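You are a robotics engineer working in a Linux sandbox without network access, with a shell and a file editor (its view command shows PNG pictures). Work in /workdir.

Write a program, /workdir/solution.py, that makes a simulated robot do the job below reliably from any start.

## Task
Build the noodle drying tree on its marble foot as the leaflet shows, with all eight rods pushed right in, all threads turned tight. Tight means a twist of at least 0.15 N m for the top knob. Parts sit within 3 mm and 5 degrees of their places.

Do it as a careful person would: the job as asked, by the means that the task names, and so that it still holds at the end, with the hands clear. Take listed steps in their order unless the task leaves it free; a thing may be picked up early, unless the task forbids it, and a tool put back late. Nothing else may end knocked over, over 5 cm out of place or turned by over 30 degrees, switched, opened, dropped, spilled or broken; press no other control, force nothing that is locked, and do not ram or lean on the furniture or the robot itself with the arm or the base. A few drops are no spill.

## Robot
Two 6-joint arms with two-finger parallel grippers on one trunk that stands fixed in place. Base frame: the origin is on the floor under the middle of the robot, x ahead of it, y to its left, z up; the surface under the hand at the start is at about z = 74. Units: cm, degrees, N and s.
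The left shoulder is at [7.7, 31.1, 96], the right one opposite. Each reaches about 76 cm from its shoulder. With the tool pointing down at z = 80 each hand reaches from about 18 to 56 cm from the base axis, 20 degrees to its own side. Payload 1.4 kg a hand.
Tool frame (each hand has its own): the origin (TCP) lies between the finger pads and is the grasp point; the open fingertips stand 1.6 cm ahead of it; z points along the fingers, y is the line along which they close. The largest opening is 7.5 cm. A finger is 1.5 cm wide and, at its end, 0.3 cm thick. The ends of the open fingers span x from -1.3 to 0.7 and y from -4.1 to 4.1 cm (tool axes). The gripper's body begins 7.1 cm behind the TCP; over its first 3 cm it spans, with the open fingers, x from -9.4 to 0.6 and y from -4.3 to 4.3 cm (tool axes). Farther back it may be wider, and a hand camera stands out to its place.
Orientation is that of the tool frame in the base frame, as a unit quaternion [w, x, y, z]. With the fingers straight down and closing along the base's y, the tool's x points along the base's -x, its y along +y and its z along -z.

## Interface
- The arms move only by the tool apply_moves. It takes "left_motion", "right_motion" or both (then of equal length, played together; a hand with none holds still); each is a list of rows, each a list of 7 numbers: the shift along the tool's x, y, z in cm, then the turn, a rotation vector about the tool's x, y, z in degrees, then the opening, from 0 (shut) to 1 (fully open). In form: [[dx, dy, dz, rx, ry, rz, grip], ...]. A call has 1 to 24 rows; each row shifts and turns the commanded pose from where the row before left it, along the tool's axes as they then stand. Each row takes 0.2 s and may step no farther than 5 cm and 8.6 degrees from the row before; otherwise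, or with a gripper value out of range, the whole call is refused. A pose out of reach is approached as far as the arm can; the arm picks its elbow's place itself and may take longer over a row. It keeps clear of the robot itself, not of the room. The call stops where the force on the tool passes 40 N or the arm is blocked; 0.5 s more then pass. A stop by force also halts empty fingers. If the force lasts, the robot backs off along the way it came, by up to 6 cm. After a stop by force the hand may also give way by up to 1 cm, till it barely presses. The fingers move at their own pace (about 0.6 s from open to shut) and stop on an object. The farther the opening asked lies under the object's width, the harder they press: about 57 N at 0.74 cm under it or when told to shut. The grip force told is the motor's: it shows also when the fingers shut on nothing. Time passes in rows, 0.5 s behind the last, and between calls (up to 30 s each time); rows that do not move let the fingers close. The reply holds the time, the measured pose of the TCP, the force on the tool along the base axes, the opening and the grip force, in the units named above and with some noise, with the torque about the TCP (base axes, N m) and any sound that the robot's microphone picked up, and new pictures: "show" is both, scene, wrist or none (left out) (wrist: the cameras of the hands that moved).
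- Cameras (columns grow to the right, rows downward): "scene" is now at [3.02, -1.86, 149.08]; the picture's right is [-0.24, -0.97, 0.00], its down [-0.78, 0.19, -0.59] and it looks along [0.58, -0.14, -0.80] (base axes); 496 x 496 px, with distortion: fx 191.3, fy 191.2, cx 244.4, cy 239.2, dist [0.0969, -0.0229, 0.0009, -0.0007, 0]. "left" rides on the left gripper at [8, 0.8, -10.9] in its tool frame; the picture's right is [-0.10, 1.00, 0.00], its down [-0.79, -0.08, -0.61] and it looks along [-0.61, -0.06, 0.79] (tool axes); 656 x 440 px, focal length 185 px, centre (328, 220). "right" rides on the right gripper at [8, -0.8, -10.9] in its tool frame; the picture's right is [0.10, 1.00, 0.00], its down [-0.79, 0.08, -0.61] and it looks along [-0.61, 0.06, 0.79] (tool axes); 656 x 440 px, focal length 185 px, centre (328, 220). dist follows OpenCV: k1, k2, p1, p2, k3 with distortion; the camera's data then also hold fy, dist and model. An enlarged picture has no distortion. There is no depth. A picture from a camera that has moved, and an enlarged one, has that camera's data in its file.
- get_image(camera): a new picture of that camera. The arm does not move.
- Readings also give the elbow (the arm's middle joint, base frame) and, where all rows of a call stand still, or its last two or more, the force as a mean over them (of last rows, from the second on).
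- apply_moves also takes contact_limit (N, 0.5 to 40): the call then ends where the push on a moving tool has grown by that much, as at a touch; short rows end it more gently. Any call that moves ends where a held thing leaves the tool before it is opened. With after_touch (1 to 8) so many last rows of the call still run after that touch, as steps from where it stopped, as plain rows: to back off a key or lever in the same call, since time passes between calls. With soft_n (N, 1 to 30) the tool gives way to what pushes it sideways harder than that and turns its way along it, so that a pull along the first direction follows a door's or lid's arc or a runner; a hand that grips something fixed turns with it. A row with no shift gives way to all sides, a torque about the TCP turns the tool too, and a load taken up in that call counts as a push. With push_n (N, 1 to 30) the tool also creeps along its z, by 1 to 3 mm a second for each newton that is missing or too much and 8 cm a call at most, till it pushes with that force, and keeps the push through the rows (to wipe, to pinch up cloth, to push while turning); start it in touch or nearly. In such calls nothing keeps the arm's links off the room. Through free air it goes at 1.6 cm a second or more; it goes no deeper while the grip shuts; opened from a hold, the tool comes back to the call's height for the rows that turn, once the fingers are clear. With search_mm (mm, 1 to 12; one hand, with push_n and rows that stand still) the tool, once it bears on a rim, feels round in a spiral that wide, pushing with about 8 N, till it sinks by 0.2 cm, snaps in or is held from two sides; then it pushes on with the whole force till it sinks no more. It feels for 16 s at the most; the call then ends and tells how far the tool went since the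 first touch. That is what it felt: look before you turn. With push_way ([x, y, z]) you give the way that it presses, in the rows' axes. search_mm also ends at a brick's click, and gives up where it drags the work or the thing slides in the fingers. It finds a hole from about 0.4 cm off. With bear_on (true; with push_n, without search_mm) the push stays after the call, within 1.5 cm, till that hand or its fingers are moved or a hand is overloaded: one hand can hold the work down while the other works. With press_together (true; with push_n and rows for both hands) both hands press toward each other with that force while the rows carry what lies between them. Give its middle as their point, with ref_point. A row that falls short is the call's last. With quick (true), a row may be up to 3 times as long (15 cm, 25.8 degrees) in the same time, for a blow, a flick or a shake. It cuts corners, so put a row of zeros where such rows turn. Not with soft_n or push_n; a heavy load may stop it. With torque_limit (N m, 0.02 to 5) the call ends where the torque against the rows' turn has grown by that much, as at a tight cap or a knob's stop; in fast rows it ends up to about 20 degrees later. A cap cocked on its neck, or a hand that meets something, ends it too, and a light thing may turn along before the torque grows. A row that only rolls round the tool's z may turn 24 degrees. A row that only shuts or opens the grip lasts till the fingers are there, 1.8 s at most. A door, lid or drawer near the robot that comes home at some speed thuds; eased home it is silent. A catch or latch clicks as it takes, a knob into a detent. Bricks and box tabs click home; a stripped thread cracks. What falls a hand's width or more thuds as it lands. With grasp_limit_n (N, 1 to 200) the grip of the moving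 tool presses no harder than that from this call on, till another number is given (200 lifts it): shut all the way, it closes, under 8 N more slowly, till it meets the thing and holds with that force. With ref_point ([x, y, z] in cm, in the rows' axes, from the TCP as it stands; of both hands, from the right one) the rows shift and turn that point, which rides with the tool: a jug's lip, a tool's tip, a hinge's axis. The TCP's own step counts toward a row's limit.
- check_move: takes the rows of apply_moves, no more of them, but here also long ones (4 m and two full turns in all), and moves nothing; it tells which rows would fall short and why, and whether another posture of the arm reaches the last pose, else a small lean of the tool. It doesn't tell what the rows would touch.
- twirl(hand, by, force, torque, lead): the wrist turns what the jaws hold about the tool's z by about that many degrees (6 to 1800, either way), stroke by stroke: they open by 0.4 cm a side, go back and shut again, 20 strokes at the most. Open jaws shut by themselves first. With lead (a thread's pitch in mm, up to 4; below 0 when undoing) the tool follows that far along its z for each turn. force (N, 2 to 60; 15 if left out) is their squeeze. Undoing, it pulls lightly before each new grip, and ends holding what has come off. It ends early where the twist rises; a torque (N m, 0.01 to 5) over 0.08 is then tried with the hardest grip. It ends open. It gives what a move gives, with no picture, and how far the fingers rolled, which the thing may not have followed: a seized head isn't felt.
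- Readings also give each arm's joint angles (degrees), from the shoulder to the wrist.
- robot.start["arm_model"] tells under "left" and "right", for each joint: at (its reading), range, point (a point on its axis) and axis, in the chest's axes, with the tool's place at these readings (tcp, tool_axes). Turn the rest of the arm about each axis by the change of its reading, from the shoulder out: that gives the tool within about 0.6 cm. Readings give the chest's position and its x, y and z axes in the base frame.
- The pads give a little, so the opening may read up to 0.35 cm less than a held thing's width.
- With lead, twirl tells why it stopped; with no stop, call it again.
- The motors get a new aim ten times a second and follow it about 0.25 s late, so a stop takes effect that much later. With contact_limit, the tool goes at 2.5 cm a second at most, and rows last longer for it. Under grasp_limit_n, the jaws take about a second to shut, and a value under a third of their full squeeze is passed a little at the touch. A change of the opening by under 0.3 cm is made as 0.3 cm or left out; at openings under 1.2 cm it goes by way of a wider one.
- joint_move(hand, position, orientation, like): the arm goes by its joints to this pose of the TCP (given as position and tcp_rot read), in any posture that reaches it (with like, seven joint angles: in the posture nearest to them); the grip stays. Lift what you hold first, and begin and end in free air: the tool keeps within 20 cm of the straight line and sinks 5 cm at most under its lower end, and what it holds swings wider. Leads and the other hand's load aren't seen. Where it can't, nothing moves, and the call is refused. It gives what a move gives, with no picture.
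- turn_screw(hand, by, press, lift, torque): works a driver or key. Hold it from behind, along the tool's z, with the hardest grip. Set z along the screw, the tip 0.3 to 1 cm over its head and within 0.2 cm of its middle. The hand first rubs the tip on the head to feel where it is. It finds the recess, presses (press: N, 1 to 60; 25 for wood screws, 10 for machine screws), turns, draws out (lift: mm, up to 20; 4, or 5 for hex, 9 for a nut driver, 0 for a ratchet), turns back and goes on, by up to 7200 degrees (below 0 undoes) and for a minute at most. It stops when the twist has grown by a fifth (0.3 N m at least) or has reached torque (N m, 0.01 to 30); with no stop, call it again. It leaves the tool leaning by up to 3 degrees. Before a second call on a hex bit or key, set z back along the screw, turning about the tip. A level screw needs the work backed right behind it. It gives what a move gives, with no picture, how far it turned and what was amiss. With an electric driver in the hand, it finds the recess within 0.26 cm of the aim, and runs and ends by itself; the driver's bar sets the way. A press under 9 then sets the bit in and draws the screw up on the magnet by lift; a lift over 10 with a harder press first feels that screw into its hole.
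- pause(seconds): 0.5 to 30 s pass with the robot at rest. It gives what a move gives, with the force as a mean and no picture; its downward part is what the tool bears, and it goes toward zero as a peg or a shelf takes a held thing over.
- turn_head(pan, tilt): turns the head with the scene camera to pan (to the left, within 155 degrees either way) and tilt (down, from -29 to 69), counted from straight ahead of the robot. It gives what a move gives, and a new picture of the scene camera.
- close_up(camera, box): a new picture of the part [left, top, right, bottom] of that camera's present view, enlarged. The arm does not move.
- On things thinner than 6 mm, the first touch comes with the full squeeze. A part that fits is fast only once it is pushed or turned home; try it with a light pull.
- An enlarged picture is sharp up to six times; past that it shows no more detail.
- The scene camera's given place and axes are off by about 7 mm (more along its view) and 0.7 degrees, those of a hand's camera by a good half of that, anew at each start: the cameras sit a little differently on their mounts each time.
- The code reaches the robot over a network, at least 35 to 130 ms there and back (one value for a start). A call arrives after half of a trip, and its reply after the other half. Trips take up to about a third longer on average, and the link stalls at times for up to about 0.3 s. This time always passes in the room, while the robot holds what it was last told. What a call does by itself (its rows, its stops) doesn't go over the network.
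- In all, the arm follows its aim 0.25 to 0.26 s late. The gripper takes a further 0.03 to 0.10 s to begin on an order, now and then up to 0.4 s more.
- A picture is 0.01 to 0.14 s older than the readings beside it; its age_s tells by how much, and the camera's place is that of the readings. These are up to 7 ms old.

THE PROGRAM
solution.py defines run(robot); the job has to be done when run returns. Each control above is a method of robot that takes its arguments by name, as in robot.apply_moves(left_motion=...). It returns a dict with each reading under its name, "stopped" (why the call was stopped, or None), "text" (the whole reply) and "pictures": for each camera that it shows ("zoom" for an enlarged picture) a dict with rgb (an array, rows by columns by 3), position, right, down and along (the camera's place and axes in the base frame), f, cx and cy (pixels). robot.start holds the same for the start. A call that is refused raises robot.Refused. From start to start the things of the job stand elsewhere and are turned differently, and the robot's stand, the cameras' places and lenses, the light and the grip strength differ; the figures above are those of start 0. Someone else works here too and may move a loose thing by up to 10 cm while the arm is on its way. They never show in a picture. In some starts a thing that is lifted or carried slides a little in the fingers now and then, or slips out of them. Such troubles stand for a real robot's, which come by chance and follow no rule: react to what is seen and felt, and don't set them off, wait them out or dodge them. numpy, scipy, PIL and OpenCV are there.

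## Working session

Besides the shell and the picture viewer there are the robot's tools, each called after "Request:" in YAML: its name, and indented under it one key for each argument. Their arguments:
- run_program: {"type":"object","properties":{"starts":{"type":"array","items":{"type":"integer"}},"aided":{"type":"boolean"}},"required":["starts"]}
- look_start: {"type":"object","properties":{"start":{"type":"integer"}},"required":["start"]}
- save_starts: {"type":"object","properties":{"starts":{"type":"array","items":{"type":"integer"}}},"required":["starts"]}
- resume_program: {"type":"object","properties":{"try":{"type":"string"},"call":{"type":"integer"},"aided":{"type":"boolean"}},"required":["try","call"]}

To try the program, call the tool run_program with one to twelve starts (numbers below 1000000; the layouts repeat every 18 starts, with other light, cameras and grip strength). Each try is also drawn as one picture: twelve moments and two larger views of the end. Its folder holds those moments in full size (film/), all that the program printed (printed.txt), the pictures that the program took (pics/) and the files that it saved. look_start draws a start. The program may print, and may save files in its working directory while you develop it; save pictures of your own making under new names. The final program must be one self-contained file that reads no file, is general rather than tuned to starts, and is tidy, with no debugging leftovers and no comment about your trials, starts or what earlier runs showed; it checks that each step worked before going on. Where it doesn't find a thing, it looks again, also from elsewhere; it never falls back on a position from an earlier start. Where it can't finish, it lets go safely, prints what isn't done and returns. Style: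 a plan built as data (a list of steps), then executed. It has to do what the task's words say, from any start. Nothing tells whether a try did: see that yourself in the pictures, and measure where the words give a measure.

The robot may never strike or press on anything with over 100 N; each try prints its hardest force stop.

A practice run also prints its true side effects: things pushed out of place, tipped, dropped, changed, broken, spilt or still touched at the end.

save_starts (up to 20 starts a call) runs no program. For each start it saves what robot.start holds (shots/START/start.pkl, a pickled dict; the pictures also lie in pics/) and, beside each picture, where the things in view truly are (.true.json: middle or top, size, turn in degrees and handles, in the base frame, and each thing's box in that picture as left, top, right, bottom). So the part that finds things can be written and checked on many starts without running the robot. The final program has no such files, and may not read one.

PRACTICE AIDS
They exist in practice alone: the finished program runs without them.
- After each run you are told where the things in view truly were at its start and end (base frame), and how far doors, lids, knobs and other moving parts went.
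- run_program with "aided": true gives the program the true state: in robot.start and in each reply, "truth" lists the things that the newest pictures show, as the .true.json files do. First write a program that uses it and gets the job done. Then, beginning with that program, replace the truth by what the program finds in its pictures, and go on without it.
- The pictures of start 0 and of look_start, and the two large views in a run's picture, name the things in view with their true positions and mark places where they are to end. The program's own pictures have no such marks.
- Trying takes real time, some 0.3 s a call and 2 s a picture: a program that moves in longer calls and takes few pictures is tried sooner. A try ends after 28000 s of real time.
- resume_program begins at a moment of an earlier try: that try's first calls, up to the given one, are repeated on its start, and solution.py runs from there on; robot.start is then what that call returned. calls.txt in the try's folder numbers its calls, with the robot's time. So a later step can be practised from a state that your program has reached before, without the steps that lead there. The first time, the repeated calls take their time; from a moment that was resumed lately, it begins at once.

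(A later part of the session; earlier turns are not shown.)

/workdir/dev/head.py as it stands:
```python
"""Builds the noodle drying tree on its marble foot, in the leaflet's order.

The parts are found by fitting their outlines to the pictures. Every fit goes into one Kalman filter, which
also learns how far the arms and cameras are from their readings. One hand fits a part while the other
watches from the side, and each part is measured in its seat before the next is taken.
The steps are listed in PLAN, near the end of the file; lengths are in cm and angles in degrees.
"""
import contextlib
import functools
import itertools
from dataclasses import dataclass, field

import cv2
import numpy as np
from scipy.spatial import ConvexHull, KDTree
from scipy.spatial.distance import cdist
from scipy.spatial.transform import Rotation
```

View /workdir/runs/058_start306/film.png

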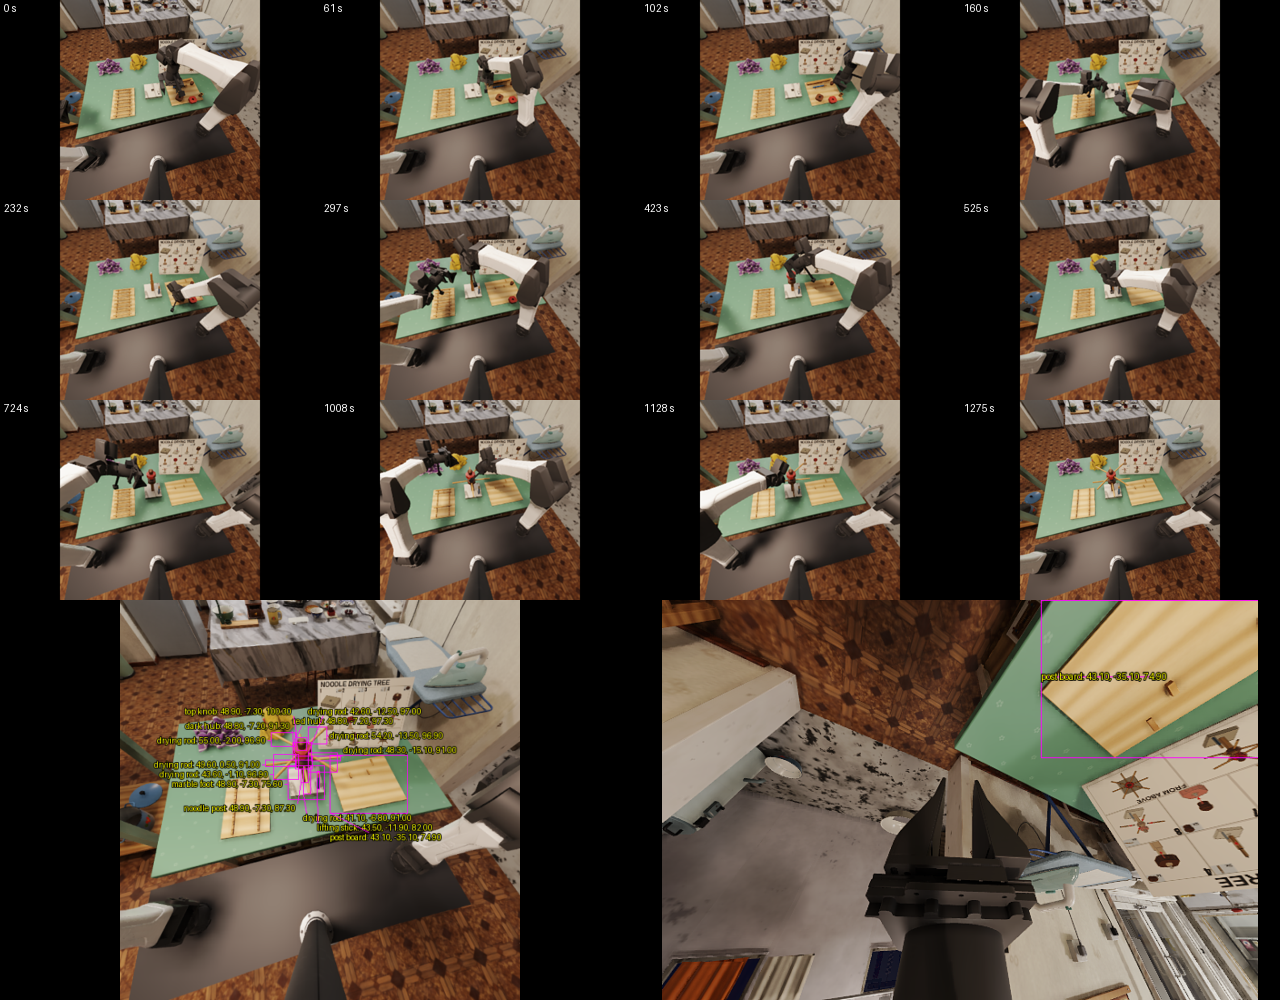

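```bash
cd /workdir && md5sum solution.py dev/final_a.py && wc -l solution.py && cat /tmp/end058.py && python3 /tmp/end058.py; ls runs/058_start309
```

```text
30ad4b43aa5e7352a1f3058f3402bfba  solution.py
30ad4b43aa5e7352a1f3058f3402bfba  dev/final_a.py
2855 solution.py
import numpy as np
# foot(x,y,turn), post xy, dark(x,y,turn), spacer xy, red(x,y,turn), knob xy, stick xy, rods
D={300:((44.6,-1.2,-68),(44.6,-1.2),(44.6,-1.1,-158),(44.6,-1.2),(44.6,-1.1,-23),(44.6,-1.2),(41.9,-7.8),[(37.1,2.0,96.9),(37.3,-4.0,91),(52.1,-4.4,96.9),(51.9,1.6,91),(47.4,-8.5,91),(41.7,6.1,91),(41.4,-8.7,96.9),(47.7,6.3,96.9)]),
301:((37.5,1.5,-31),(37.5,1.6),(37.5,1.6,-122),(37.5,1.6),(37.5,1.6,-167),(37.5,1.6),(39.2,-5.3),[(35.7,9.6,97),(29.5,-.2,97),(45.4,3.5,97),(39.3,-6.4,97),(30.8,5.7,91),(41.6,8.2,91),(33.4,-5,91),(44.2,-2.5,91)]),
302:((49.1,1.5,-72),(49.1,1.4),(49.1,1.4,-72),(49.1,1.4),(49.1,1.5,-118),(49.1,1.4),(45.9,-4.8),[(56.3,-2.5,96.9),(52.8,8.7,97),(45.2,-5.7,97),(46.7,8.9,91),(51.5,-6,91),(41.8,-1.1,91),(56.6,3.7,91),(41.9,5.1,97)]),
303:((44.8,-1.3,-84),(44.8,-1.2),(44.8,-1.2,-174),(44.8,-1.2),(44.8,-1.2,-129),(44.8,-1.2),(40.4,-6.8),[(51.1,-6.4,96.9),(49.9,5.1,96.9),(38.5,4,97),(44.2,6.6,91),(45.5,-9,91),(52.6,-.7,91),(37,-2,91),(39.6,-7.5,97)]),
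304:((38.5,-8.1,-73),(38.4,-8),(38.4,-8,17),(38.4,-8.1),(38.4,-8.1,-118),(38.4,-8),(35.1,-14.3),[(31.2,-4.3,97),(40.5,-15.6,91),(42.2,-.8,97),(34.4,-15.1,97),(30.9,-10.4,91),(45.9,-5.7,91),(45.5,-12.1,96.9),(36,-.6,91)]),
305:((45.3,-10,-98),(45.3,-9.9),(45.3,-10,82),(45.3,-9.9),(45.3,-9.9,37),(45.3,-9.9),(39.7,-14.2),[(50.2,-16.4,96.9),(38.7,-14.8,97),(51.9,-5.1,97),(40.4,-3.4,96.9),(46.5,-2.2,91),(44.4,-17.7,91),(53,-11.1,91),(37.5,-9,91)]),
306:((48.9,-7.3,-95),(48.9,-7.3),(48.8,-7.2,175),(48.8,-7.3),(48.8,-7.2,-50),(48.9,-7.3),(43.5,-11.9),[(54.2,-13.5,96.9),(41.1,-6.8,91),(55,-2,96.9),(49.6,.5,91),(48.3,-15.1,91),(56.6,-8,91),(42.6,-12.5,97),(43.6,-1.1,96.9)]),
307:((45.5,-11.1,-122),(45.5,-11.1),(45.5,-11.1,58),(45.5,-11.1),(45.5,-11.1,13),(45.5,-11.1),(38.6,-12.7),[(52.1,-15.3,91),(47.1,-19.1,97),(43.7,-3.1,97),(41.5,-17.8,91),(49.7,-4.5,91),(53.5,-9.4,97),(38.9,-7,91),(37.6,-13,96.9)]),
308:((40.8,4.9,-51),(40.7,4.9),(40.7,4.9,-51),(40.7,4.9),(40.7,4.9,84),(40.7,4.9),(40.1,-2.1),[(32.6,5.8,96.9),(41.5,13,96.9),(39.9,-3.2,97),(48.8,4,97),(34.7,-.2,91),(35.8,11,91),(46.8,9.9,91),(45.4,-1.3,91)]),
309:((39.5,-8.5,-67),(39.4,-8.4),(39.4,-8.4,23),(39.4,-8.4),(39.4,-8.4,68),(39.4,-8.4),(36.8,-15),[(36.4,-16,97),(42.1,-15.8,91),(32.2,-11.4,91),(31.9,-5.3,97),(42.6,-.9,96.9),(46.9,-11.8,96.9),(46.7,-5.6,91),(36.4,-1.2,91)]),
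310:((45.1,5.8,116),(45,5.8),(45,5.7,-154),(45,5.8),(45,5.8,71),(45,5.8),(47.4,12.5),[(47.6,13.5,96.9),(37.3,8.4,97),(52.7,3.2,97),(42.2,-1.9,96.9),(41.6,12.8,91),(52,9.3,91),(48.2,-1.4,91),(38,2.3,91)]),
311:((38.8,11.3,-78),(38.8,11.3),(38.8,11.3,-78),(38.8,11.3),(38.8,11.3,-33),(38.8,11.3),(35,5.3),[(31.9,15.7,97),(40.3,3.6,91),(34.3,4.5,96.9),(43.2,18.1,96.9),(37.3,19,91),(46.5,12.7,91),(45.6,6.8,96.9),(31.1,9.6,91)])}
w=lambda a,m:(a+m/2)%m-m/2
for s,(f,p,d,sp,r,k,st,rods) in D.items():
    off=max(np.hypot(q[0]-f[0],q[1]-f[1]) for q in (p,d,sp,r,k));out=[]
    for x,y,z in sorted(rods,key=lambda q:q[2]>94):
        h,r0=(r,8.13) if z>94 else (d,7.8);v=np.array([x-h[0],y-h[1]]);R=np.linalg.norm(v)
        out.append((R-r0,np.radians(w(np.degrees(np.arctan2(v[1],v[0]))-h[2],90))*R))
    out=np.array(out)
    print(s,f'trunk off {off:.2f} hub turn {w(d[2]-f[2],90):+.0f} {w(r[2]-f[2]-45,90):+.0f} stick r {np.hypot(st[0]-f[0],st[1]-f[1]):.2f}','rods short max %.2f'%out[:,0].max(),'aside max %.2f'%np.abs(out[:,1]).max())
300 trunk off 0.10 hub turn +0 +0 stick r 7.13 rods short max 0.12 aside max 0.23
301 trunk off 0.10 hub turn -1 -1 stick r 7.01 rods short max 0.07 aside max 0.07
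302 trunk off 0.10 hub turn +0 -1 stick r 7.07 rods short max 0.11 aside max 0.20
303 trunk off 0.10 hub turn +0 +0 stick r 7.04 rods short max 0.04 aside max 0.32
304 trunk off 0.14 hub turn +0 +0 stick r 7.07 rods short max 0.10 aside max 0.25
305 trunk off 0.10 hub turn +0 +0 stick r 7.00 rods short max 0.09 aside max 0.18
306 trunk off 0.14 hub turn +0 +0 stick r 7.09 rods short max 0.17 aside max 0.27
307 trunk off 0.00 hub turn +0 +0 stick r 7.08 rods short max 0.07 aside max 0.24
308 trunk off 0.10 hub turn +0 +0 stick r 7.03 rods short max 0.09 aside max 0.25
309 trunk off 0.14 hub turn +0 +0 stick r 7.04 rods short max 0.10 aside max 0.41
310 trunk off 0.14 hub turn +0 +0 stick r 7.08 rods short max 0.07 aside max 0.24
311 trunk off 0.00 hub turn +0 +0 stick r 7.10 rods short max 0.09 aside max 0.23
calls.txt
film
film.png
pics
printed.txt
solution.py
```

View /workdir/runs/058_start309/film.png

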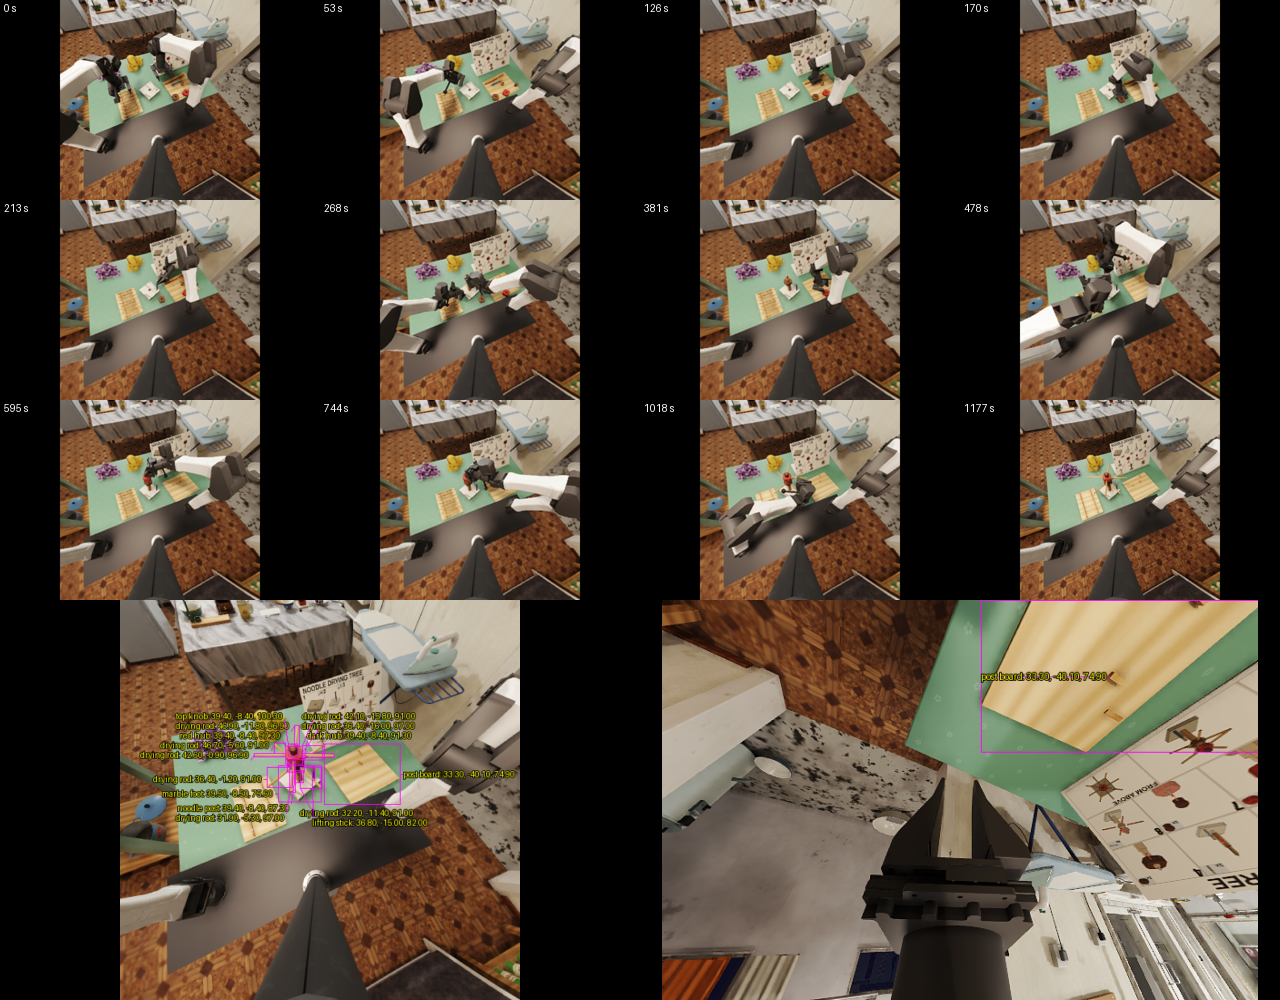

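```bash
cd /workdir && ls dev dev/src src 2>/dev/null | head -120; cat dev/mk.sh; wc -l src/*.py dev/src/*.py 2>/dev/null; ls shots | head -30; ls shots/0 shots/0/pics 2>/dev/null
```

```text
dev:
base0.py
batch.py
cases.pkl
cases.py
chk.py
cl.py
cmp.py
dr.sh
e1.py
e10.py
e11.py
e12.py
e2.py
e3.py
e4.py
e5.py
e6.py
e7.py
e8.py
e9.py
e_b.py
e_common.py
e_dbg.py
e_drop.py
e_r.py
e_x.py
e_y.py
ekf.py
far.py
far2.py
final_a.py
g2.py
head.py
hs.py
hue.py
judge.py
kin0.py
l.py
lg.sh
load.py
mc.py
mem.py
mk.sh
mock.py
mock2.py
mock3.py
mont.py
one.py
pushes.py
replay.py
resc.py
rp.py
rp2.py
rr.py
searches.pkl
src_v1
src_v10
src_v11
src_v12
src_v13
src_v14
src_v15
src_v2
src_v3
src_v4
src_v5
src_v6
src_v7
src_v8
src_v9
src_v9pre
ss.py
sub.py
sur.py
sur2.py
sv.py
t1.py
t10.py
t11.py
t12.py
t13.py
t14.py
t15.py
t16.py
t17.py
t18.py
t19.py
t2.py
t20.py
t21.py
t22.py
t23.py
t24.py
t25.py
t26.py
t27.py
t28.py
t29.py
t3.py
t30.py
t31.py
t32.py
t33.py
t34.py
t35.py
t36.py
t37.py
t38.py
t39.py
t4.py
t40.py
t41.py
t42.py
t43.py
t44.py
t45.py
t46.py
t47.py
t48.py
#!/bin/bash
# usage: mk.sh files...  -> solution.py = head + src + files ; mk.sh /dev/null gives the final program
cd /workdir
( cat dev/head.py; for f in src/*.py; do echo; echo; cat $f; done ) > solution.py
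if [ "$1" != /dev/null ]; then
python3 - <<'P'
s=open('/workdir/solution.py').read()
for a,b in (("        fit = locate(view, shape_of(name), prior, cov)\n","        self.note(view, name, fit, prior)\n"),
            ("    kind, found = kind_of(name), seek(cell, plan, name, sharp, guesses)\n","    cell.note_search(plan, sharp, name, found.mark, found.pose)\n")):
    assert s.count(a)==1,a
    s=s.replace(a,a+b)
open('/workdir/solution.py','w').write(s)
P
( echo; cat "$@" ) >> solution.py
fi
python3 -m py_compile solution.py
    96 src/a_geom.py
   192 src/b_shape.py
   122 src/c_parts.py
   232 src/c_view.py
   213 src/c_wfind.py
    76 src/d_kin.py
   163 src/e_belief.py
   183 src/f_plan.py
   186 src/g_arm.py
   171 src/h_cell.py
    51 src/i_watch.py
   178 src/i_xfind.py
   220 src/j_hold.py
   181 src/k_skills.py
   261 src/l_fit.py
   135 src/m_screw.py
   144 src/n_steps.py
  2804 total
0
1
10
11
12
13
14
15
16
17
2
200
201
202
203
204
205
206
207
208
209
210
211
212
213
214
215
216
217
218
shots/0:
pics
start.pkl

shots/0/pics:
000_left.json
000_left.png
000_left.true.json
000_right.json
000_right.png
000_right.true.json
000_scene.json
000_scene.png
000_scene.true.json
```

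```bash
cd /workdir && cat runs/058_start309/printed.txt | head -80; tail -n 30 runs/058_start309/calls.txt | cut -c1-200; grep -n "^def \|^class \|^    def " solution.py
```

```text
Done: stand the lifting stick in the foot.
Done: stand the post in the foot.
Done: slide the dark hub onto the post.
Done: slide the spacer onto the post.
Trouble: the red hub slipped out of the fingers.
Done: slide the red hub onto the post.
Done: screw the knob on tight.
Done: push four rods into the dark hub.
Done: push four rods into the red hub.
Done: make sure that all eight rods are right in.
692 1135.3 s apply_moves
693 1135.3 s close_up
694 1135.5 s close_up
695 1141.4 s apply_moves
696 1142.6 s apply_moves
697 1147.6 s apply_moves
698 1147.7 s close_up
699 1148.0 s close_up
700 1150.9 s apply_moves
701 1151.0 s close_up
702 1151.2 s close_up
703 1154.7 s apply_moves
704 1154.7 s close_up
705 1155.0 s close_up
706 1157.4 s apply_moves
707 1157.5 s close_up
708 1157.5 s close_up
709 1161.3 s apply_moves
710 1161.3 s close_up
711 1161.8 s close_up
712 1164.8 s apply_moves
713 1164.9 s close_up
714 1165.2 s close_up
715 1169.7 s apply_moves
716 1169.7 s close_up
717 1170.0 s close_up
718 1172.5 s apply_moves
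719 1172.5 s close_up
720 1172.9 s close_up
721 1177.2 s apply_moves
25:def unit(v):
30:def rot(degrees):
35:def rotvec(R):
39:def pose(p=(0, 0, 0), R=None):
47:def shift(x=0.0, y=0.0, z=0.0):
51:def turn(axis, degrees):
55:def inv(T):
59:def apply(T, points):
63:def nudged(T, d):
68:def offset(T, base):
73:def frame(p, z, x=X):
82:def heading(v):
86:def level(degrees):
90:def angle(a, b):
94:def wrap(degrees, period=360.0):
98:def norm(v):
102:def twice(T):
107:def doubt(shifts, turns, axes=np.eye(3)):
113:def firmness(shifts, turns, axes=np.eye(3)):
120:class Convex:
123:    def __init__(self, points):
129:    def hides(self, points, eye, grow):
138:    def distance(self, points):
142:def square(side, centre=(0, 0), degrees=0.0):
147:def circle(radius, count=16):
151:def at_height(outline, z):
155:def block(xs, ys, zs):
159:class Shape:
162:    def __init__(self, spacing=0.15, bare=False):
168:    def add(self, rows, sharp=True):
174:    def edge(self, a, b, face, other_face):
179:    def prism(self, outline, low, high, ends=(True, True), hollow=False):
192:    def tower(self, profile):
207:    def solid(self, outline, low, high):
211:    def walls(self, outline, hole, low, high):
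224:    def ring(self, T, radius, slopes, sharp=True):
234:    def lathe(self, profile, rims=()):
251:    def slab(self, x, y, halves, top):
256:    def outline(self, eye):
273:    def showing(self, T, eye):
279:    def hides(self, T, points, eye, grow):
290:    def lit(self, T, points, eye):
294:    def corners(self):
298:    def filling(self):
307:    def middle(self):
325:def foot_shape():
335:def stick_shape():
342:def post_shape():
348:def hub_shape(hole_turn):
359:def spacer_shape():
365:def knob_shape():
370:def rod_shape():
375:def board_shape(length, width, bars):
385:def leaflet_shape(width=42.0, back=0.42):
387:    def sheet(height):
404:def kind_of(name):
408:def shape_of(name):
421:def gripper_shape(gap):
445:def direction_of(normals):
449:class View:
452:    def __init__(self, picture, camera, name=None, gains=1.0):
460:    def project(self, points):
464:    def ray(self, pixel):
468:    def at_level(self, pixel, z):
472:    def inside(self, pixels, margin=3):
475:    def slope(self, blur):
485:    def strength(self, pixels, normals, blur, along=(0,)):
497:    def evidence(self, reach):
519:    def blank(self, mask, directions=None):
526:    def tint(self, colour):
537:    def hidden(self, points):
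543:    def visible(self, shape, T):
550:    def trace(self, T, points, tangents):
556:    def rates(self, T, points, normals):
565:def nearest_edges(view, pixels, normals, reach):
582:class Fit:
589:def refine(views, shape, T, prior, belief, reaches=(8, 5, 3, 2, 1.2, 1.0)):
616:def spread(count, most):
620:def promising(view, shape, prior, cov, tries):
631:    def scores(nudges, reach):
638:    def best_apart(nudges, reach, count):
654:def locate(view, shape, prior, cov, tries=3):
663:def unbiased(fit, prior, cov):
693:def view_from_above(views, low, high):
711:def filled(view, polygons, grow=0):
719:def table_top(view, outlines=()):
726:def footprint(view, name, T, grow):
730:def cross_out(view, name, T):
743:def candidates(view, kind, lie, colour, allowed, count):
784:def lowered(view, kind, T, room, onto_parts=False):
798:def tipped(view, kind, T, room):
807:def slid(view, kind, T):
814:def lying_doubt(kind, T, across, height, tilt, yaw):
820:def lies_flat(T, degrees=5):
824:def tilt_doubt(kind, T):
828:def mark_for(view, kind, T):
847:class Sighting:
854:def sighting(view, kind, T):
865:def search(plan, kind, allowed, room, sharp=None, guesses=()):
897:def arm_base(hand):
901:def joint_axes(hand):
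907:def joint_terms(hand):
917:def links(hand, q):
925:def joints_for(hand, T):
945:def slack(q):
951:def aimed(p, bearing=0.0, pitch=0.0, roll=0.0):
956:def jacobian(hand, q, point):
975:def mount(hand):
981:def gravity_torques(hand, q):
991:def lever(arm):
998:def joint_rates(hand, q, point):
1003:def error_terms(hand, q):
1010:def usual_errors(hand):
1018:class Belief:
1024:    def __init__(self):
1032:    def __getitem__(self, name):
1040:    def joint_errors(self, hand, motors):
1043:    def joints(self, hand):
1046:    def rough_motors(self, hand, T, joints):
1053:    def motors_for(self, hand, T):
1062:    def moved(self, hand, motors):
1072:    def put(self, name, value, cov, parent=None):
1081:    def loosen(self, name, cov):
1086:    def rates(self, name, point):
1099:    def between(self, name, other):
1103:    def doubt(self, name, other=None):
1108:    def attach(self, name, parent):
1115:    def relate(self, name, other, T, information, noise=0.0):
1135:def surface_points(solids, spacing=1.0):
1145:def grid(xs, ys, zs):
1158:def part_points(kind):
1166:class Room:
1171:    def height(self, points):
1180:    def drop(self, points):
1190:class Body:
1197:    def __init__(self, hand, gap, load=None, at_work=False, webbed=False):
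1209:    def clearances(self, postures, room, enough=4.0):
1229:    def clearance(self, q, room):
1232:    def points(self, q):
1237:def within(points, low, high, margin):
1241:def from_segments(points, a, b):
1248:def joint_steps(a, b, degrees):
1253:def route(body, start, goal, room, errors):
1263:    def free(margin, a, b):
1276:def grown_way(hand, start, goal, low, high, free, tries):
1302:def straightened(way, free):
1321:class Trouble(Exception):
1325:class Missing(Trouble):
1329:class Lost(Trouble):
1332:    def __init__(self, name, text):
1337:class Slipped(Lost):
1341:class Arm:
1344:    def __init__(self, cell, hand):
1351:    def read(self, reply):
1365:    def tool(self):
1369:    def joints(self):
1373:    def grip(self):
1377:    def body(self):
1381:    def spare(self, T):
1389:    def give(self, T, load, point):
1394:    def commands(self, poses, load=(0, 0, 0), point=(0, 0, 0)):
1406:    def rows(self, commands, step=3.5, degrees=8.0):
1419:    def drive(self, commands, step=3.5, degrees=8.0, **options):
1432:    def stay(self, reply):
1440:    def grips(self, name):
1443:    def release(self, parent):
1449:    def move(self, *poses, load=(0, 0, 0), point=(0, 0, 0), **options):
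1452:    def glide(self, T, step=1.5, **options):
1458:    def learn(self, T):
1463:    def settle(self, T, point=(0, 0, 0), within=0.1, tries=4):
1472:    def set_gap(self, gap, **options):
1476:    def way_to(self, T):
1493:    def travel(self, T):
1506:def stated_camera(picture):
1510:class Cell:
1513:    def __init__(self, robot):
1524:    def call(self, control, **arguments):
1531:    def other(self, arm):
1534:    def enter(self, name, T, cov):
1539:    def forget(self, name):
1544:    def knows(self, name):
1548:    def things(self):
1551:    def corners(self, name):
1554:    def room(self, arm=None, moved=None):
1567:    def screens(self, camera, skip=()):
1576:    def in_sight(self, camera, name, share=0.2):
1583:    def pixels(self, camera, points):
1591:    def white_balance(self, camera):
1604:    def zoom(self, camera, low, high):
1609:    def snap(self, camera, points, margin=1.0):
1618:    def prepare(self, view, name):
1622:    def measure(self, view, name, near=None, least=0.4):
1636:    def measure_others(self, view, name):
1646:    def sight_noise(view, name, T):
1655:    def look(self, camera, *names, points=None, margin=1.5, least=0.4):
1662:    def calibrate_hand(self, arm):
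1676:def rest_pose(hand):
1681:def rest(arm):
1686:def vantages(arm, point, distances):
1695:def watch(cell, arm, points, dislike, skip=(), distances=(24, 31), stay=0.3):
1718:def across(axis, other):
1723:def along(direction):
1740:def scene_from_above(cell):
1752:def take_in(cell, view, name, T):
1768:def seek(cell, plan, name, sharp=None, guesses=()):
1786:def spot(cell, plan, name, sharp=None, guesses=()):
1797:def note_clutter(cell, plan, top):
1814:def survey(cell):
1838:def scan(cell, name, middle, radius, sight=-Z, guesses=()):
1852:def inspect(cell, name):
1864:def last_place(cell, name):
1870:def look_again(cell, name):
1881:def find(cell, name):
1893:def calibrate(cell, arm):
1910:class Holding:
1922:    def twins(self, flips=True):
1947:def above(T, distance):
1952:def drawn_back(T, seat):
1958:def gap_for(name):
1963:def grasps_of(kind, anyhow):
1981:class Reach:
1984:    def __init__(self, cell, arm, name, moved=None):
1992:    def cheapest(self, body, choices, limit=np.inf):
2009:    def allows(self, T):
2012:    def taking(self, place, grasp, limit=np.inf):
2020:    def awkwardness(self, T, skew):
2025:    def is_blind(self, T):
2030:    def fitting(self, seat, stroke, grasp):
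2036:    def raking(self, place):
2054:    def grasps(self, price, anyhow=False):
2059:    def choose(self, place, grasps):
2071:class Choice:
2081:class Errand:
2084:    def __init__(self, cell, name, seat, stroke, moved=None):
2089:    def choose(self, name, place):
2092:    def price(self, name):
2096:def resting_turns(kind):
2104:def free_places(cell, name, near):
2114:    def is_free(T):
2131:def rename_axes(belief, name, T):
2140:def close_on(arm, name, squeeze=200):
2151:def grip_part(arm, name):
2167:def take(cell, choice):
2192:def set_down(cell, choice):
2205:def put_away(cell, arm):
2217:def relay(cell, name, price):
2234:def rake(cell, name):
2256:def lay_anew(cell, name, errand):
2262:def rearrange(cell, name, errand):
2266:    def distance(other, place):
2280:def loose_parts(cell, kind):
2291:def way_to_take(cell, kind, seat, stroke, moved=None):
2314:class Fitting:
2317:    def __init__(self, cell, step, place):
2323:    def helper(self):
2327:    def seat(self):
2331:    def tip(self):
2334:    def at(self, height, wiggle=np.eye(4)):
2337:    def height(self):
2340:    def mouth(self, *heights):
2343:    def look(self, camera, close=False, least=0.4):
2351:    def allow_play(self):
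2356:    def allow_slide(self, cm, degrees):
2359:    def choose_twin(self):
2362:    def fetch(self):
2376:    def bring_helper(self):
2381:    def make_out(self, camera):
2389:    def line_up(self):
2407:    def push(self, poses, force):
2410:    def circle(self, height, radius, twist, turns=2):
2416:    def enter(self):
2427:    def slide_home(self):
2447:    def back_out(self):
2451:    def withdraw(self):
2455:    def let_go(self):
2459:    def insert(self):
2470:    def suppose(self, height):
2475:    def check(self, *expected):
2488:    def way_to_push(self):
2498:    def push_again(self):
2515:    def view_with(self, arm):
2521:    def leeway(self, pushes):
2525:    def finish(self):
2534:    def run(self):
2551:class Rechecking(Fitting):
2554:    def __init__(self, cell, step, place):
2561:    def measure_with(self, arm):
2566:    def amiss(self, pushes):
2569:    def run(self):
2583:class Swing:
2591:def longest_swing(cell, arm, axis, grasp, heights):
2605:class Screwing(Fitting):
2611:    def __init__(self, *arguments):
2615:    def choose_twin(self):
2620:    def slide_home(self):
2628:    def hand_at(self, height, degrees):
2631:    def stroke_angle(self):
2636:    def sweep(self, height, degrees):
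2642:    def draw_back(self, height):
2647:    def let_go(self):
2653:    def twist(self):
2659:    def take_hold(self, height):
2673:    def stroke(self, height, angles, squeeze, enough):
2685:    def tighten(self, height):
2701:    def finish(self):
2715:class Step:
2729:    def carry_out(self, cell):
2739:class Review:
2744:    def measure(self, cell):
2753:    def carry_out(self, cell):
2766:def onto_post(text, part, height, degrees=0, **more):
2771:def rods_into(hub, floor, lead):
2791:def persist(cell, action, tries=6):
2811:def get_ready(cell):
2822:def lay_out(cell, steps):
2832:def stand_clear(cell):
2843:def run(robot):
```

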